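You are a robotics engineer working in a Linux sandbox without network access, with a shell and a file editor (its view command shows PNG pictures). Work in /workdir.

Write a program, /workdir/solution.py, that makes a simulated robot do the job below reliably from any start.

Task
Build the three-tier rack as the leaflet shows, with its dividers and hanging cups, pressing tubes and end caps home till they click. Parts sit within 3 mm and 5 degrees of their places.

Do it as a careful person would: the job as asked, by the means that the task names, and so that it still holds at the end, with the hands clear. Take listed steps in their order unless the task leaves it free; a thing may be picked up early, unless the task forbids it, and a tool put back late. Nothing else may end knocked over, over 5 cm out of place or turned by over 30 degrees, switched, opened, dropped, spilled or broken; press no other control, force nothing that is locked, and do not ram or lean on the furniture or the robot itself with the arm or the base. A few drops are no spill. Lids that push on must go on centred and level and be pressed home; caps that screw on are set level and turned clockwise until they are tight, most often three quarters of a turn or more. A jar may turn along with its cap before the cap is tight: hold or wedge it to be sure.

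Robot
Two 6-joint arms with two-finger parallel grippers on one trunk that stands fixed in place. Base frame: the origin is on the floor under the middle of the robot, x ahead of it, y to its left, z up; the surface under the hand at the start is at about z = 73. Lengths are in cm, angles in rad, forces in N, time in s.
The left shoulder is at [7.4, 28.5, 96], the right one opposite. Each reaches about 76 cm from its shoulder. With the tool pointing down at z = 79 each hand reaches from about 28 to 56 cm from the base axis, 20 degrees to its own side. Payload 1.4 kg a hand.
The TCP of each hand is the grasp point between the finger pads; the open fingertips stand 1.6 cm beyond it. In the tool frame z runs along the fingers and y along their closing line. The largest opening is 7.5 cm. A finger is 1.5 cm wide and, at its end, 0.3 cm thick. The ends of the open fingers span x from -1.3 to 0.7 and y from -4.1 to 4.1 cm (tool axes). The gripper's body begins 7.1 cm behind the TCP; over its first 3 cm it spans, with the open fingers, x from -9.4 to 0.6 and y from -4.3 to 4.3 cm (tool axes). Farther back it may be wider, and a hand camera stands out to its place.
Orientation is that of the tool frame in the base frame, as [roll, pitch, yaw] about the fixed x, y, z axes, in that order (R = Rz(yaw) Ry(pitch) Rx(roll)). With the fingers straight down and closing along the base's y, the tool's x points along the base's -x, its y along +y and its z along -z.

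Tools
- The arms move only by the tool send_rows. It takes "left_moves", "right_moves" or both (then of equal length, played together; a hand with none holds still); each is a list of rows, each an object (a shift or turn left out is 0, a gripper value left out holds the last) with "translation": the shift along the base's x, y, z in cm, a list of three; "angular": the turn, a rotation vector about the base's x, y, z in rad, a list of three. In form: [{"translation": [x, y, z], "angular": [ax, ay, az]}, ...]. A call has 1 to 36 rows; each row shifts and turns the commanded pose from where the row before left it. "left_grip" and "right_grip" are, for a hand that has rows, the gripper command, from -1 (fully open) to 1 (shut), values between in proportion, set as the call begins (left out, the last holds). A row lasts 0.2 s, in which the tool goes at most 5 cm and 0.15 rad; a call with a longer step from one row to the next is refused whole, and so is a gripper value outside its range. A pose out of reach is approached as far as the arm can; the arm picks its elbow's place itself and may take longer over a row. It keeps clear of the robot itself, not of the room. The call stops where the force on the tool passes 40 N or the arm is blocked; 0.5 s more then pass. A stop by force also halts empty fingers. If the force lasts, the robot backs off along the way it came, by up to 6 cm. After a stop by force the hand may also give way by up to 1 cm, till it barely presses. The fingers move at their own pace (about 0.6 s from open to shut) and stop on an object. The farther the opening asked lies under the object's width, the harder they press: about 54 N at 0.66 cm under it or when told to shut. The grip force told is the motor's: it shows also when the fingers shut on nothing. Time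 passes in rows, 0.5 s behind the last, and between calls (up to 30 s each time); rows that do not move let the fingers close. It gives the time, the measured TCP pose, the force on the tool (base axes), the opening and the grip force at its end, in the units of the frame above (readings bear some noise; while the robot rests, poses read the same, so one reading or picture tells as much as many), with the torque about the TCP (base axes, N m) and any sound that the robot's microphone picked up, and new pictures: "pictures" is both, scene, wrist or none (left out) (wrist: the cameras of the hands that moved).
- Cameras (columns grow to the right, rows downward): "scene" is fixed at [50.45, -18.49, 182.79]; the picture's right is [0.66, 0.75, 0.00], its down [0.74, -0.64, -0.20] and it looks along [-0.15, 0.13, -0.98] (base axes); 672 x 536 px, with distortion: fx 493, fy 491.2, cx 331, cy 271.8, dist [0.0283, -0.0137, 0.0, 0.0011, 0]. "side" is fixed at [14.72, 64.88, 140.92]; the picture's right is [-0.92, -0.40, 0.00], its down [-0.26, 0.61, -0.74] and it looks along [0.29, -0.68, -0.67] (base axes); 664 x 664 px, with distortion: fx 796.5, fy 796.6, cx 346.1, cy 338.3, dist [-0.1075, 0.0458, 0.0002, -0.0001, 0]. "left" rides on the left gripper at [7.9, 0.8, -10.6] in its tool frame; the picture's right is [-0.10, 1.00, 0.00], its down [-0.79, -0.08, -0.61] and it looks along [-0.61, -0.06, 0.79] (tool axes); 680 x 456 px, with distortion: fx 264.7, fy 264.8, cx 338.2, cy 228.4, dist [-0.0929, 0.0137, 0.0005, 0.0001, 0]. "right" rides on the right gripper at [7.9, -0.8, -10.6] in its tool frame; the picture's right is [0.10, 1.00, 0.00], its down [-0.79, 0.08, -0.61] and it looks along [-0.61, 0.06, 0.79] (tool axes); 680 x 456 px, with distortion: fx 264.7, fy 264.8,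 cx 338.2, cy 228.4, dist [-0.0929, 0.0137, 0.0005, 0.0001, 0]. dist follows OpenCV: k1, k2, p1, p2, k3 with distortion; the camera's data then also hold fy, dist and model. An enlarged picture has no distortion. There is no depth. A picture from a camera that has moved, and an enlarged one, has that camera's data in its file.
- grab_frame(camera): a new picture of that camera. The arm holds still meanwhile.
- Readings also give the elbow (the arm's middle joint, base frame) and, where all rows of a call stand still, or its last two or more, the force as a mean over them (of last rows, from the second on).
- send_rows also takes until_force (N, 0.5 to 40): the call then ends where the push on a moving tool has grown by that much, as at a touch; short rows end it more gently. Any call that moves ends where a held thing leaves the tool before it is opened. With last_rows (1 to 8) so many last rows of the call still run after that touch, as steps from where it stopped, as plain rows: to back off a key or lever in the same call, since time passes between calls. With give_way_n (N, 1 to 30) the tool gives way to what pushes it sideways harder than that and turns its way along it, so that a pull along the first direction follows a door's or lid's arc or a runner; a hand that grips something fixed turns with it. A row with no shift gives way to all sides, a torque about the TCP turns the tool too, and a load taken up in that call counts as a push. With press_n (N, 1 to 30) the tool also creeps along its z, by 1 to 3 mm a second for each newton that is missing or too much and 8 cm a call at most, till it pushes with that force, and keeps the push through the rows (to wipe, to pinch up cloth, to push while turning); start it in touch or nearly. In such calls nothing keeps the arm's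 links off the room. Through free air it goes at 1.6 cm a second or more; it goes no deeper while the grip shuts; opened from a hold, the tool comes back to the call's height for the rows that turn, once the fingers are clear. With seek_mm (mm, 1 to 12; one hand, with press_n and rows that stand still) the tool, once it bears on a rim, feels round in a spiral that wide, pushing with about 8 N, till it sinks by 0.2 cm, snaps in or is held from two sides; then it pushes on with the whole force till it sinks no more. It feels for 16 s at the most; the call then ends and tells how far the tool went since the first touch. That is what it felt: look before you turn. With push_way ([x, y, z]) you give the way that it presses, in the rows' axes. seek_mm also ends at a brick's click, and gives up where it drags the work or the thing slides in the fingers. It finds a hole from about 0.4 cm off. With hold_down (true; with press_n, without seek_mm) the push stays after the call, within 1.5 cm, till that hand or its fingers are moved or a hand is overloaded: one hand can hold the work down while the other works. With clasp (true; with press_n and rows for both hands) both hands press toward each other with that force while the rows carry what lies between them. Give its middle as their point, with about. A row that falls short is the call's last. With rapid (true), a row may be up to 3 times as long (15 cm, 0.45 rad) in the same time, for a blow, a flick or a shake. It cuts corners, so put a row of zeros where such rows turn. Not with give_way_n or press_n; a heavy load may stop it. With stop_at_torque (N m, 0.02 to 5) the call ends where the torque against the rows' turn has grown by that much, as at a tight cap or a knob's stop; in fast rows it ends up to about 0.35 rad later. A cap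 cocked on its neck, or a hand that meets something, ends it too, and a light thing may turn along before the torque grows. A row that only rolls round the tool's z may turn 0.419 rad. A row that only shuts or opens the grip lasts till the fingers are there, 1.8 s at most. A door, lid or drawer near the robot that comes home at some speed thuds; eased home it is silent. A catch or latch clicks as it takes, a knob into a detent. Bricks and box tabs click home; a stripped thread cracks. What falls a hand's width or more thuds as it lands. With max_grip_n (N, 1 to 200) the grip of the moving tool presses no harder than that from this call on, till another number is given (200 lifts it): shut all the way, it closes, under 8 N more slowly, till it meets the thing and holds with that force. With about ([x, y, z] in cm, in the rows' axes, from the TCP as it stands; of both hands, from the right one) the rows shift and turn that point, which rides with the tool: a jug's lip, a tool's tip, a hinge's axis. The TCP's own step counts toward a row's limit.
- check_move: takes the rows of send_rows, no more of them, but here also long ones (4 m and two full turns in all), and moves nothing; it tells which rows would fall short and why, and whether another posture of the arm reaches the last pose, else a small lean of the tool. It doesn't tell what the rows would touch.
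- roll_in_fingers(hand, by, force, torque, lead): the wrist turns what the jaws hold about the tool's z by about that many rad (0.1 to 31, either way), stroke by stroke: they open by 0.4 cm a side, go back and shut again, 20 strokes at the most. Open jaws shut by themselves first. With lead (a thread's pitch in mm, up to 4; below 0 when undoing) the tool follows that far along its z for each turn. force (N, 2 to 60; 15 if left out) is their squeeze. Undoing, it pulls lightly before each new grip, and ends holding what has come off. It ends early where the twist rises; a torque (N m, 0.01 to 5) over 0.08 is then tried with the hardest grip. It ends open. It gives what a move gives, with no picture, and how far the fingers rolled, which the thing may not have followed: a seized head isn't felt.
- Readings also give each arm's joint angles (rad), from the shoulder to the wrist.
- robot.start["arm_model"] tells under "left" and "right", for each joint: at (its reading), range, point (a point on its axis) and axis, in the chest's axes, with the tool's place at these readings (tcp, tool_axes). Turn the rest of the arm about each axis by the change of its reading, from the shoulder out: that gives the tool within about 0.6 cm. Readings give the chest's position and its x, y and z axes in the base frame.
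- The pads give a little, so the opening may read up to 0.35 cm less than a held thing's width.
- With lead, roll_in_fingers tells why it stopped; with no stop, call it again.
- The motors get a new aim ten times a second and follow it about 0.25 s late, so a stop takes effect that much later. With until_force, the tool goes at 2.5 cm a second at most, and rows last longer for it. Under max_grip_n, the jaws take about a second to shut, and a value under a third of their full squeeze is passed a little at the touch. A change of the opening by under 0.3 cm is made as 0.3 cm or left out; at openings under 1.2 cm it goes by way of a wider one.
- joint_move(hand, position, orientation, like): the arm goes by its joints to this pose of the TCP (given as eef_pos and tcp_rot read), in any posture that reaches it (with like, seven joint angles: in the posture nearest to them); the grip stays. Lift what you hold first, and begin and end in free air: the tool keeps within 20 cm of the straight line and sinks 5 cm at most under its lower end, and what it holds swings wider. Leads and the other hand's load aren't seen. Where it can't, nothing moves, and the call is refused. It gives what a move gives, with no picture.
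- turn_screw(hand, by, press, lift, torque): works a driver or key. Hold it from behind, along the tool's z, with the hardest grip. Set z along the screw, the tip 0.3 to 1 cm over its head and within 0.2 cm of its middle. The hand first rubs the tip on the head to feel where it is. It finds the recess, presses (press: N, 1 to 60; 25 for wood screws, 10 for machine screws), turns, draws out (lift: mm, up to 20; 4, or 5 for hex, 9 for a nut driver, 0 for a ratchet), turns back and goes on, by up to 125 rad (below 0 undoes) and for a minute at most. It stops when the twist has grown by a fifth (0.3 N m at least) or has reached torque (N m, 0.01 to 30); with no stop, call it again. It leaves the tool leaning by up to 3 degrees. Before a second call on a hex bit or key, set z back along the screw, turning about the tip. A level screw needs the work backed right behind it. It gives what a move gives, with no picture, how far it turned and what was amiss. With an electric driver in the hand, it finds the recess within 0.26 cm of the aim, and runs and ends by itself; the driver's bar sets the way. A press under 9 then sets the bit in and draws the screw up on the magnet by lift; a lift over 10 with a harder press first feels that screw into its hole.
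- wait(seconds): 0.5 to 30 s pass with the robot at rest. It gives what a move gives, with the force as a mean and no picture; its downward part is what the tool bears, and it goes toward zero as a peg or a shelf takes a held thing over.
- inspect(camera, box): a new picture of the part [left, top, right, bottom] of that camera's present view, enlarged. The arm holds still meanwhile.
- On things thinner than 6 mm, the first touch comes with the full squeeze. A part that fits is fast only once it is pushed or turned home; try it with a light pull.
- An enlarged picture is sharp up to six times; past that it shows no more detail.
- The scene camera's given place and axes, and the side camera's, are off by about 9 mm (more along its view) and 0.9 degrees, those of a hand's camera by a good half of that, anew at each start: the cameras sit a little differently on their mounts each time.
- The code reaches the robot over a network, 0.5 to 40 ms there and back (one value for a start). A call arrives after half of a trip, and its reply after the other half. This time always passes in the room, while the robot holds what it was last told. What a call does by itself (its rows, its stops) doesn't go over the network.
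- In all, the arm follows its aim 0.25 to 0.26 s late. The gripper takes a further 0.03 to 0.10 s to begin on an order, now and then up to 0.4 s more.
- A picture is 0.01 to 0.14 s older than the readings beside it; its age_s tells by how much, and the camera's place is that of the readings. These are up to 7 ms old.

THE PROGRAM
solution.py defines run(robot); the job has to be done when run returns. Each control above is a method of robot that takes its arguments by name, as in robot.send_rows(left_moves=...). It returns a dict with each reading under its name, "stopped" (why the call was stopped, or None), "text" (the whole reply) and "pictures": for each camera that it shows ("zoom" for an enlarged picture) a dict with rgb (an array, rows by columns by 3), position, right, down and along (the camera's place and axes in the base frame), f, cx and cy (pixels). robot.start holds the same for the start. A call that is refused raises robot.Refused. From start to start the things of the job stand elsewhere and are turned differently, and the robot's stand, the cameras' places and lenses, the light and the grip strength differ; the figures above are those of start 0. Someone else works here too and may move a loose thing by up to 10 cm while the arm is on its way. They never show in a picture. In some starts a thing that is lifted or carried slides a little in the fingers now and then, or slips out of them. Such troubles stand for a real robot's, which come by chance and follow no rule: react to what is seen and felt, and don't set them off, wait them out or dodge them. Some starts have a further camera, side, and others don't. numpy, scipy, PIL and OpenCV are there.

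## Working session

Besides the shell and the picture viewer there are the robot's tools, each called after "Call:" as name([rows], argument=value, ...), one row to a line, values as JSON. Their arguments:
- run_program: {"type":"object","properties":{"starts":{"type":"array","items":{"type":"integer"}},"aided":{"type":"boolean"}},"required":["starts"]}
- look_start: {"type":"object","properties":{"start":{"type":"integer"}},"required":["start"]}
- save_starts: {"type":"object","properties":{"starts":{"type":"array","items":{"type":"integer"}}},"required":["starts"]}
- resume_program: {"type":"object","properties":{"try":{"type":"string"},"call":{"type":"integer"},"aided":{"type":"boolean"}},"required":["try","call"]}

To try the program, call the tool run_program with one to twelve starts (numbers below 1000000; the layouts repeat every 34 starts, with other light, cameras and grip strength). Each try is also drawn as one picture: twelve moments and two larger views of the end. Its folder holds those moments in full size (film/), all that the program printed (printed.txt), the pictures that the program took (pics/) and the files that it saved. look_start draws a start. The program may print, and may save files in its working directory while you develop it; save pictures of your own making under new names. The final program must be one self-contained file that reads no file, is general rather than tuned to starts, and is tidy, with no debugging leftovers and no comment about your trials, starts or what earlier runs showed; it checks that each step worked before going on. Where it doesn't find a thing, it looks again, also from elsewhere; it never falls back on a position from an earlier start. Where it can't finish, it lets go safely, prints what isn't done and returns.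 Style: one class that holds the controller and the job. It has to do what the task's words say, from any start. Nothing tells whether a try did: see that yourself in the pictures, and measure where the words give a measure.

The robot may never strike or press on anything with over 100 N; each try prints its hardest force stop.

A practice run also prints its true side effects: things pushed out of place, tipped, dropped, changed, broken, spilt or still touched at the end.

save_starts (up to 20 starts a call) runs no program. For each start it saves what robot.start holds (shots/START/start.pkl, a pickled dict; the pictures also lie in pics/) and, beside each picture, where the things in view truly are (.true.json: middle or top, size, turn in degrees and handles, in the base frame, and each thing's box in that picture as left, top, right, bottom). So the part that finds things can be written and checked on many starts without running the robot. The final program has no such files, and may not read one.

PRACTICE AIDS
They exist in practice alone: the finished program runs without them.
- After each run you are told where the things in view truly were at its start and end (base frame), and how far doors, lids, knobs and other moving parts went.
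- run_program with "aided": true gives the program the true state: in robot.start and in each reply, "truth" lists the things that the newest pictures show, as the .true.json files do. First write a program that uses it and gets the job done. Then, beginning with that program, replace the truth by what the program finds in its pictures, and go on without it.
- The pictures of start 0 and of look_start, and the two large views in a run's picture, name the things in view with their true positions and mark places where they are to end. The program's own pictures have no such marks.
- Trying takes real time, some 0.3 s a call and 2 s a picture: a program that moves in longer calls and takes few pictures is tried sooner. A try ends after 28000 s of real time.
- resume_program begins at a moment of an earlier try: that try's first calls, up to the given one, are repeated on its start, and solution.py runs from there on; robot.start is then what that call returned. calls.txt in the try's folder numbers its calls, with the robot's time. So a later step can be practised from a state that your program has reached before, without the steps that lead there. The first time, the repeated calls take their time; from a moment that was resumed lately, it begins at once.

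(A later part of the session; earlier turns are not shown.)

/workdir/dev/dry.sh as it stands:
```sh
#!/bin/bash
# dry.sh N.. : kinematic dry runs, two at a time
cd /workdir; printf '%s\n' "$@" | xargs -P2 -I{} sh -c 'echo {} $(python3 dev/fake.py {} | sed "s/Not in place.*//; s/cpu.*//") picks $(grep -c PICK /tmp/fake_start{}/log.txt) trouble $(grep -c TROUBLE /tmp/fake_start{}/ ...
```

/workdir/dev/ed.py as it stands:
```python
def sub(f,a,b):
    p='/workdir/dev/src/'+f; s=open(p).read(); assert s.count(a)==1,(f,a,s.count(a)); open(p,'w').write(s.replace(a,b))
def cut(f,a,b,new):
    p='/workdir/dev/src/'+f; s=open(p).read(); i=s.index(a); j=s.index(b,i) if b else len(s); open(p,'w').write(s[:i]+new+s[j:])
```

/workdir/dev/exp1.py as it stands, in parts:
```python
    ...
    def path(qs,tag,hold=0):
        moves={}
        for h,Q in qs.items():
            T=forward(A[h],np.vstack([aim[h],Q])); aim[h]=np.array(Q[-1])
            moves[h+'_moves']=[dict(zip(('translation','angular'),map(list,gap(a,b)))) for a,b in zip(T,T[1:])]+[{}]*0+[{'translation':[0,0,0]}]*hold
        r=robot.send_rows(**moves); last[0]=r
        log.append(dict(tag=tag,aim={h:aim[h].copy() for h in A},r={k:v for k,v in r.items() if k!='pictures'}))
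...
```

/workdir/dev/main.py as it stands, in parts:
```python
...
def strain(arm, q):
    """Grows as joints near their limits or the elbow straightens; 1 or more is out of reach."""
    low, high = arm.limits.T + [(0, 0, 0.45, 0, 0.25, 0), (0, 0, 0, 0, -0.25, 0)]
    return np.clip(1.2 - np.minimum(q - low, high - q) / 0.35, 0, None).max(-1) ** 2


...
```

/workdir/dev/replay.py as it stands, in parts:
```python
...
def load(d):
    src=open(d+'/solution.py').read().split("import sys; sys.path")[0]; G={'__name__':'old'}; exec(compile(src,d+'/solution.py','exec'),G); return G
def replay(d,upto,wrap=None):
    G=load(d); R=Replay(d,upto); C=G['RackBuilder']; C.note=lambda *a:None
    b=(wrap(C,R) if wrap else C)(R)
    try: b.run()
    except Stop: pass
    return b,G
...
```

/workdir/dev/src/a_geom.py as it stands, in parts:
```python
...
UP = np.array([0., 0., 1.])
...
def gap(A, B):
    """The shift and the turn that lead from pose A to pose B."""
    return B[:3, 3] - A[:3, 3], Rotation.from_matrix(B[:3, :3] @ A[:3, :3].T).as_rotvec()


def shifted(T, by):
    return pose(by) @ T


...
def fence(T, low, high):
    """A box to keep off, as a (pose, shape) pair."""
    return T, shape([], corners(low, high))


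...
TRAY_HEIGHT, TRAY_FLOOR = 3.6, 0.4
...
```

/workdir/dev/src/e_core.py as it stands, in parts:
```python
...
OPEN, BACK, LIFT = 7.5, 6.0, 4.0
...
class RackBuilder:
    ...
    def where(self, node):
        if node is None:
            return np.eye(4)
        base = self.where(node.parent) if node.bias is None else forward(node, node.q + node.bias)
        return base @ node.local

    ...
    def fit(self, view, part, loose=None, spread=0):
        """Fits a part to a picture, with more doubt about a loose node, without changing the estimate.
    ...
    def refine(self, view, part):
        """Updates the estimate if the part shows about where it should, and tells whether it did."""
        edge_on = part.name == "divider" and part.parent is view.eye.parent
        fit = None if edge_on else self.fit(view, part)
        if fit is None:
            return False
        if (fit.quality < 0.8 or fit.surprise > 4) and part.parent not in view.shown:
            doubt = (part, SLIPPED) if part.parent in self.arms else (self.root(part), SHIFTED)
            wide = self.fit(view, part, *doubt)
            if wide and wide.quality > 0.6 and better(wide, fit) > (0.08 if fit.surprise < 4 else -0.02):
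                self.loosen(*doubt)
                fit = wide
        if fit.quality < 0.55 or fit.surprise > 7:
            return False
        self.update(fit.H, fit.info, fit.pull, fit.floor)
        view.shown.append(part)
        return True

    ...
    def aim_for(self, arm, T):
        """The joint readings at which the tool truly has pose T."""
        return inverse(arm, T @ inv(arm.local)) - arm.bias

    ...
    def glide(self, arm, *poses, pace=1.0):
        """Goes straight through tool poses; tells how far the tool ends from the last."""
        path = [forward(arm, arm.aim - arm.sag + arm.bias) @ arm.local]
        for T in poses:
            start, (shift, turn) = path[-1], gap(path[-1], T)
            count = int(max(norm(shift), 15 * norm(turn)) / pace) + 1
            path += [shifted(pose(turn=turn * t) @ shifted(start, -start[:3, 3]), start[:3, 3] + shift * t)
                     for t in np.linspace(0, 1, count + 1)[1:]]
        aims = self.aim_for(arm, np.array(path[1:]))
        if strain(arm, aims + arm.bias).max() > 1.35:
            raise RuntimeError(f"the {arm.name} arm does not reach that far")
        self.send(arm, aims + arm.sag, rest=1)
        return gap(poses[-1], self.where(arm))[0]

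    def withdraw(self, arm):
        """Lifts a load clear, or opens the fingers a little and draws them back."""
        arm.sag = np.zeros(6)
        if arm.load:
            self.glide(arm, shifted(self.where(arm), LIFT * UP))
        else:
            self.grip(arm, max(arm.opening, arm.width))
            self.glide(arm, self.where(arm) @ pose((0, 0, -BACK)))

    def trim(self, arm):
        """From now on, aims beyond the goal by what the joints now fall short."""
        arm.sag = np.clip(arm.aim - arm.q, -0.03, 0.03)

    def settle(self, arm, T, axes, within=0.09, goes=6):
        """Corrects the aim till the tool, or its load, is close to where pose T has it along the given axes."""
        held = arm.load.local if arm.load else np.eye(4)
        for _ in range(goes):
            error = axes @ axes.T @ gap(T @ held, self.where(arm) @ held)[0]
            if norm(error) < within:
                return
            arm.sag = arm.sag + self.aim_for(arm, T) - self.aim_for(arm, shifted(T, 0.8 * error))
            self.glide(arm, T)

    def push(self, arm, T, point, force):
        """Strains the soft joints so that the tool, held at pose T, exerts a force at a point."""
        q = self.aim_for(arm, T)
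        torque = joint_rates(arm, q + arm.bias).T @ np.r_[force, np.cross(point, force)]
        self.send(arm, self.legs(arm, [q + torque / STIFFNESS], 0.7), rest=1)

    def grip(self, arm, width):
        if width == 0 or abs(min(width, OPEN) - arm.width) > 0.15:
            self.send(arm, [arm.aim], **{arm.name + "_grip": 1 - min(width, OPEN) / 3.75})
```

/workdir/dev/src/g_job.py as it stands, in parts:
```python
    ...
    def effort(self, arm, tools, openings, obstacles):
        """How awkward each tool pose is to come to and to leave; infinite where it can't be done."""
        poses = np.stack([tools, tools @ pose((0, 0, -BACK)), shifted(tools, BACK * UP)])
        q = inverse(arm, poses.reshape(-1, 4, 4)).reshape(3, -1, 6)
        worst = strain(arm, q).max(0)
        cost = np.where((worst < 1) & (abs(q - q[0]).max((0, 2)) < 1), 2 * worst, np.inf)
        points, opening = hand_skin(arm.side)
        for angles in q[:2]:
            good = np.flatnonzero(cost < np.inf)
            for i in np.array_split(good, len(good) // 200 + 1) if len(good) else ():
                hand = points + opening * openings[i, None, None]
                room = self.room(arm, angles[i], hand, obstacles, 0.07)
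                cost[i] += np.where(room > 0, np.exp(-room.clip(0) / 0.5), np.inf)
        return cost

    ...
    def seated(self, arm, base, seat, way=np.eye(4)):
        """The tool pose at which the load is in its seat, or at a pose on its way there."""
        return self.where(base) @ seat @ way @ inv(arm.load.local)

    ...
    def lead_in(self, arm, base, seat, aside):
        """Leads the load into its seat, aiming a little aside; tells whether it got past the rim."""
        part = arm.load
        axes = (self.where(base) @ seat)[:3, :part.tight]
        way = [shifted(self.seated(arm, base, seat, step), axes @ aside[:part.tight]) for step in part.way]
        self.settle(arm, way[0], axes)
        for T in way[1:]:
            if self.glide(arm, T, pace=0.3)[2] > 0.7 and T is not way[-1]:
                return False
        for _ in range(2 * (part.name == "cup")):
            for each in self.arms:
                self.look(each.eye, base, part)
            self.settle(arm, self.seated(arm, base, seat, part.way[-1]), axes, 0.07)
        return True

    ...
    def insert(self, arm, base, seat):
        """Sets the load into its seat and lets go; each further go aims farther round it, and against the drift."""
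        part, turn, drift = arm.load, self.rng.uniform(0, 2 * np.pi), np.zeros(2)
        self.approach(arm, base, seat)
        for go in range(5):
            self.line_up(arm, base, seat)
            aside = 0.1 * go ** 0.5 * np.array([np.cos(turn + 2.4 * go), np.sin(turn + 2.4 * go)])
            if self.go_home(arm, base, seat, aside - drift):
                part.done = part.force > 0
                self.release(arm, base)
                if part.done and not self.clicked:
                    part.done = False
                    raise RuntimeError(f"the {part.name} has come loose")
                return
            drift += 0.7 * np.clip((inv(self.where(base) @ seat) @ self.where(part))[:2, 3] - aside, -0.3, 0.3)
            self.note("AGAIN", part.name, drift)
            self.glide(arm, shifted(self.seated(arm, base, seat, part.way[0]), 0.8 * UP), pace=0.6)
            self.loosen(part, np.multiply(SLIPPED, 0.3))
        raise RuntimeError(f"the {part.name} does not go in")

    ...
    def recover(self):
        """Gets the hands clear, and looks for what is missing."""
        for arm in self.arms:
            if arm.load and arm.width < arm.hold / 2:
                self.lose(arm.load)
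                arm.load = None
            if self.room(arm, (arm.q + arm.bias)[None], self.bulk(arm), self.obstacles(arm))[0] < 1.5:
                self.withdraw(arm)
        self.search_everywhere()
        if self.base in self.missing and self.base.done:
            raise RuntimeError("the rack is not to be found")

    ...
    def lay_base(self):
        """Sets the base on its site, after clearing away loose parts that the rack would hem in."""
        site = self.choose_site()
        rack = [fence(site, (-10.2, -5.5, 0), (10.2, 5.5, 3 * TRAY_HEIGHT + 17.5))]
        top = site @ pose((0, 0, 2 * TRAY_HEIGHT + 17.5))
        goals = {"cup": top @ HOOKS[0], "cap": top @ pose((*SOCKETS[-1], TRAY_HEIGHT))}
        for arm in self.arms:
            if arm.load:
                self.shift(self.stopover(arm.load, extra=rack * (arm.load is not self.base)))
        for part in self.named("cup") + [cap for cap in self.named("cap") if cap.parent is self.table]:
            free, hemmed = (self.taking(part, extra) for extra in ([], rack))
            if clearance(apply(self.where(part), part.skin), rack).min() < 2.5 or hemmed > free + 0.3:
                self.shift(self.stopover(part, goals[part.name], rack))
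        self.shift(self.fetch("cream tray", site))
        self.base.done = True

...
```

View /tmp/g.png

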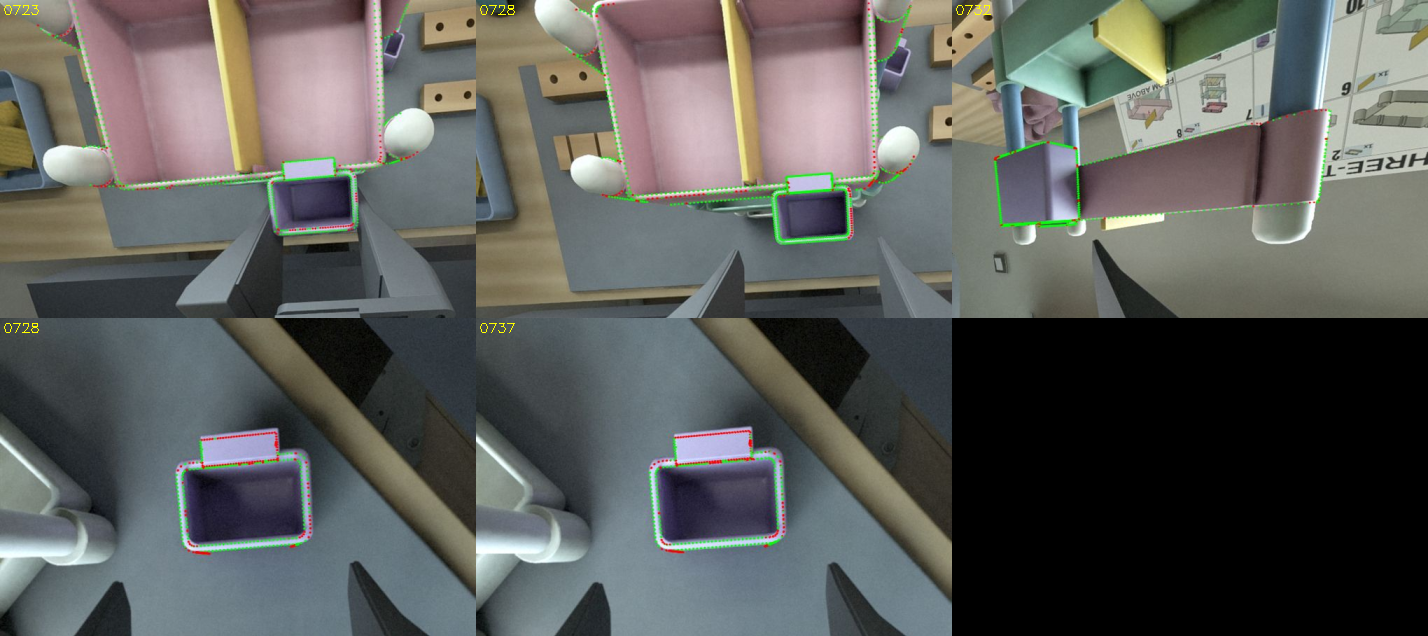

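```bash
cd /workdir && cat > /tmp/e3.py <<'E'
import sys; sys.path.insert(0,'/workdir/dev')
from ed import *
sub('e_core.py','if strain(arm, aims + arm.bias).max() > 1.35:','if strain(arm, aims).max() > 1.4:')
cut('e_core.py','''        """Lifts a load clear, or opens''','''    def trim''','''        """Lifts a load clear, or opens the fingers a little and draws them back, as far as the arm can."""
        if not arm.load:
            self.grip(arm, max(arm.opening, arm.width))
        T, arm.sag = self.where(arm), np.zeros(6)
        way = LIFT * UP if arm.load else -BACK * T[:3, 2]
        poses = np.array([shifted(T, share * way) for share in np.linspace(1, 0, 9)])
        self.glide(arm, poses[np.maximum(strain(arm, self.aim_for(arm, poses)), 1.3).argmin()])

''')
cut('e_core.py','''        """Corrects the aim till''','''    def push''','''        """Corrects the aim till the tool, or its load, is close to where pose T has it along the given axes.

        Tells whether it was there already.
        """
        held = arm.load.local if arm.load else np.eye(4)
        for go in range(goes):
            error = axes @ axes.T @ gap(T @ held, self.where(arm) @ held)[0]
            if norm(error) < within:
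                return go == 0
            arm.sag = arm.sag + self.aim_for(arm, T) - self.aim_for(arm, shifted(T, 0.8 * error))
            self.glide(arm, T)
        return False

''')
sub('e_core.py','if fit.quality < 0.55 or fit.surprise > 7:','if fit.quality < 0.54 - 0.06 * self.variety or fit.surprise > 7:')
sub('g_job.py','''        for _ in range(2 * (part.name == "cup")):''','''        for _ in range(5 * (part.name == "cup")):''')
sub('g_job.py','''            self.settle(arm, self.seated(arm, base, seat, part.way[-1]), axes, 0.07)
''','''            if self.settle(arm, self.seated(arm, base, seat, part.way[-1]), axes, 0.07):
                break
''')
sub('g_job.py','''            drift += 0.7 * np.clip((inv(self.where(base) @ seat) @ self.where(part))[:2, 3] - aside, -0.3, 0.3)
''','''            if not part.force:
                drift += 0.7 * np.clip((inv(self.where(base) @ seat) @ self.where(part))[:2, 3] - aside, -0.3, 0.3)
''')
sub('g_job.py','''        cost = np.where((worst < 1) & (abs''','''        cost = np.where((worst < 1 + 0.15 * self.variety) & (abs''')
sub('g_job.py','''obstacles, 0.07)
                cost[i] += np.where(room > 0, np.exp(-room.clip(0) / 0.5), np.inf)''','''obstacles, 0.07 - 0.03 * self.variety)
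                cost[i] += np.where(room > 0, 1.5 * np.exp(-room.clip(0) / 0.5), np.inf)''')
sub('g_job.py','''fence(site, (-10.2, -5.5, 0), (10.2, 5.5, 3 * TRAY_HEIGHT + 17.5))''','''fence(site, (-11, -6.4, 0), (11, 6.4, 3 * TRAY_HEIGHT + 18.5))''')
sub('g_job.py','rack).min() < 2.5 or','rack).min() < 1.7 or')
sub('g_job.py','''[0] < 1.5:
                self.withdraw(arm)''','''[0] < 1.2:
                with suppress(RuntimeError):
                    self.withdraw(arm)''')
E
python3 /tmp/e3.py && bash dev/build.sh; cat > dev/u11.py <<'E'
import sys; sys.path.insert(0,'/workdir/dev')
from replay import *
def wrap(C,R):
    class W(C):
        def watch(s,arm,points,busy=()):
            s.inw=True; n=R.n; r=super().watch(arm,points,busy); s.inw=False
            print(n,arm.name,points.mean(0),'free',s.free,'moved',R.n-n,r); return r
        def room(s,arm,q,*a):
            r=super().room(arm,q,*a)
            if getattr(s,'inw',0): s.inw=False; s.free=(len(r),int((r>2.9).sum()),int((r>2).sum()))
            return r
    return W
replay(sys.argv[1],int(sys.argv[2]),wrap)
E
timeout 550 python3 dev/u11.py runs/023_start74 840 | tail -22; grep -E "INSERT cup" runs/023_start74/log.txt | cut -c1-120
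```

```text
208 right [ 30.05 -10.26  79.18] free (600, 19, 34) moved 3 True
242 right [37.82  7.88 79.15] free (600, 62, 84) moved 2 True
279 right [29.89  8.09 79.14] free (600, 27, 44) moved 2 True
311 right [33.95 -0.79 89.35] free (540, 39, 55) moved 2 True
343 right [33.6  -0.76 92.75] free (454, 71, 93) moved 0 True
380 left [37.77  8.38 92.71] free (434, 109, 134) moved 2 True
413 left [29.73  8.26 92.75] free (375, 24, 50) moved 2 True
439 left [37.77 -9.73 92.66] free (485, 47, 79) moved 2 True
467 left [29.75 -9.67 92.7 ] free (465, 80, 110) moved 2 True
499 left [ 33.81  -0.61 100.51] free (328, 46, 72) moved 2 True
533 right [ 33.63  -0.87 103.89] free (248, 44, 55) moved 2 True
589 left [ 37.87   8.14 103.62] free (220, 23, 48) moved 2 True
617 left [ 29.82   8.11 103.66] free (152, 28, 49) moved 2 True
646 left [ 37.95  -9.87 103.56] free (312, 89, 116) moved 2 True
673 left [ 29.84  -9.85 103.61] free (308, 136, 168) moved 2 True
709 right [ 25.71  -5.21 100.18] free (208, 1, 7) moved 0 True
728 left [26.64 -4.44 99.62] free (290, 128, 169) moved 3 True
732 right [26.58 -4.49 99.63] free (200, 55, 75) moved 2 True
752 right [ 25.81  -4.92 100.22] free (193, 57, 76) moved 2 True
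784 left [26.54 -4.49 99.64] free (305, 179, 211) moved 2 True
788 right [26.51 -4.49 99.64] free (199, 103, 131) moved 2 True
810 right [ 25.44  -4.76 100.33] free (200, 45, 71) moved 3 True
 703   939 INSERT cup left [ 26.187  -5.011 100.819] z [ 0.491  0.003 -0.871] strain 0.306
 750  1011 INSERT cup left [ 25.205  -4.088 101.436] z [-0.004 -0.498 -0.867] strain 0.0
 805  1053 INSERT cup left [ 25.084  -3.982 101.251] z [-0.006 -0.484 -0.875] strain 0.0
 844  1111 INSERT cup right [ 25.057   2.254 101.34 ] z [-0.008  0.497 -0.868] strain 0.0
```

```bash
cd /workdir && cat > dev/u14.py <<'E'
import sys; sys.path.insert(0,'/workdir/dev')
from replay import *
out=[]
def wrap(C,R):
    g=C.watch.__globals__; gap,inv,norm=g['gap'],g['inv'],g['norm']
    class W(C):
        def insert(s,arm,base,seat):
            s.l0=inv(arm.load.local); s.first=True; s.nom=s.m.tool; super().insert(arm,base,seat)
        def pick(s,m): s.m=m; super().pick(m)
        def go_home(s,arm,*a):
            if s.first:
                s.first=False; d,t=gap(s.nom,inv(arm.load.local)); ax=s.nom[:3,:3].T; d,t=ax@d,ax@t
                if norm(d)>.55 or abs(t[1])>.07: out.append('%s@%d d%.1f,%.1f t%.2f'%(arm.load.name[:5],R.n,d[0],d[2],t[1]))
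            return super().go_home(arm,*a)
    return W
replay(sys.argv[1],9999,wrap); print(sys.argv[1][5:],*out,sep=' | ')
E
ls -d runs/023_* | timeout 570 xargs -P2 -n1 python3 dev/u14.py
```

```text
Stopped, as the right arm does not reach that far. Not in place: cup.
023_start68 | white@226 d0.3,-0.5 t-0.01 | pink @616 d-0.2,-0.1 t0.08
023_start70 | white@274 d-0.6,-1.0 t-0.01
023_start71
023_start72
023_start73
023_start74
023_start75
023_start77
Stopped, as the right arm does not reach that far. Not in place: pink tray, cup, cup, divider, cap, cap, cap, cap.
023_start78 | pink @478 d-0.4,-0.2 t0.19
023_start79
023_start82
023_start83 | white@255 d0.0,-0.8 t-0.02
```

```bash
cd /workdir && (time timeout 570 bash dev/dry.sh $(seq 0 33)) 2>&1 | tail -5 | sed 's/ trouble 0//g; s/picks //g'
```

```text
0 24;1 25;2 24;3 24;4 24;5 23;6 28 trouble 1;7 24;8 24;9 23;10 25;11 24;12 24;13 23;14 24;15 23;16 24;17 24;18 24;19 23;20 25;21 24;22 24;23 25;24 26;25 23;26 25;27 23;28 24;29 25;30 23;31 24;32 26;33 25;
real	8m41.966s
user	16m46.994s
sys	0m9.147s
```

```bash
cd /workdir && grep -E "PICK (cup|cap|cream)|TROUBLE" /tmp/fake_start6/log.txt | cut -c1-180; cp -r dev/src bak/src_024
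```

```text
   4     9 PICK cup right [25.779  4.6   78.5  ] z [ 0. -0. -1.] strain 0.438 cost 3.388 w 0.25 to [ 46.406 -15.934  73.6     0.      0.     -2.159]
  17    31 PICK cup right [ 28.885 -14.246  77.895] z [-0.057  0.164 -0.985] strain 0.0 cost 0.628 w 0.25 to [48.485 -6.474 73.6   -0.    -0.     3.127]
  29    54 PICK cap left [ 38.777 -15.614  75.646] z [ 0.48  -0.14  -0.866] strain 0.0 cost 2.485 w 3.0 to [23.374 13.024 74.65  -1.214 -1.202  1.202]
  45    86 PICK cream tray left [36.182  1.456 76.595] z [ 0.059 -0.163 -0.985] strain 0.0 cost 0.265 w 0.25 to [34.    -1.    73.6   -0.    -0.    -1.571]
 513   840 PICK cap right [ 40.117 -28.363  77.188] z [ 0.383  0.663 -0.643] strain 0.0 cost 1.666 w 2.1 to [ 38.      7.975 101.9    -0.      0.      0.262]
 556   911 PICK cap right [ 40.179 -32.857  77.311] z [ 0.321  0.557 -0.766] strain 0.0 cost 1.37 w 2.1 to [ 30.      7.975 101.9     0.      0.      0.524]
 593   966 PICK cap right [23.074 13.027 75.8  ] z [ 0.  0. -1.] strain 0.0 cost 2.474 w 3.0 to [ 22.428 -36.925  74.65   -1.09    1.234  -0.91 ]
 602   984 TROUBLE the right arm finds no free way
 602   984 PICK cap right [23.084 13.032 79.8  ] z [-0. -0. -1.] strain 0.022 cost 0.514 w 3.0 to [ 23.276 -38.456  74.65   -1.226   1.183  -1.183]
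 609  1004 PICK cap right [ 24.895 -38.399  75.516] z [-0.5   -0.018 -0.866] strain 0.0 cost 1.869 w 2.1 to [ 38.     -9.975 101.9     0.      0.      0.262]
 649  1068 PICK cap right [ 40.705 -41.565  75.463] z [ 0.374  0.6   -0.707] strain 0.0 cost 4.141 w 3.0 to [ 31.391 -20.871  74.65   -1.071   1.257  -0.937]
 662  1095 PICK cap right [ 32.554 -20.752  75.635] z [-0.173 -0.018 -0.985] strain 0.0 cost 2.779 w 2.1 to [ 30.     -9.975 101.9     0.     -0.      1.047]
 702  1155 PICK cup right [ 44.68  -15.684  77.86 ] z [ 0.278  0.416 -0.866] strain 0.0 cost 1.237 w 0.25 to [26.8   -5.    97.28   0.    -0.    -1.571]
 722  1197 PICK cup right [48.487 -6.367 77.33 ] z [ 0.009  0.643 -0.766] strain 0.0 cost 0.914 w 5.0 to [ 29.064 -37.53   73.6     0.      0.      2.17 ]
 735  1220 PICK cup right [ 29.941 -36.022  77.86 ] z [ 0.282 -0.413 -0.866] strain 0.017 cost 1.127 w 0.25 to [26.8    3.    97.28   0.    -0.    -1.571]
```

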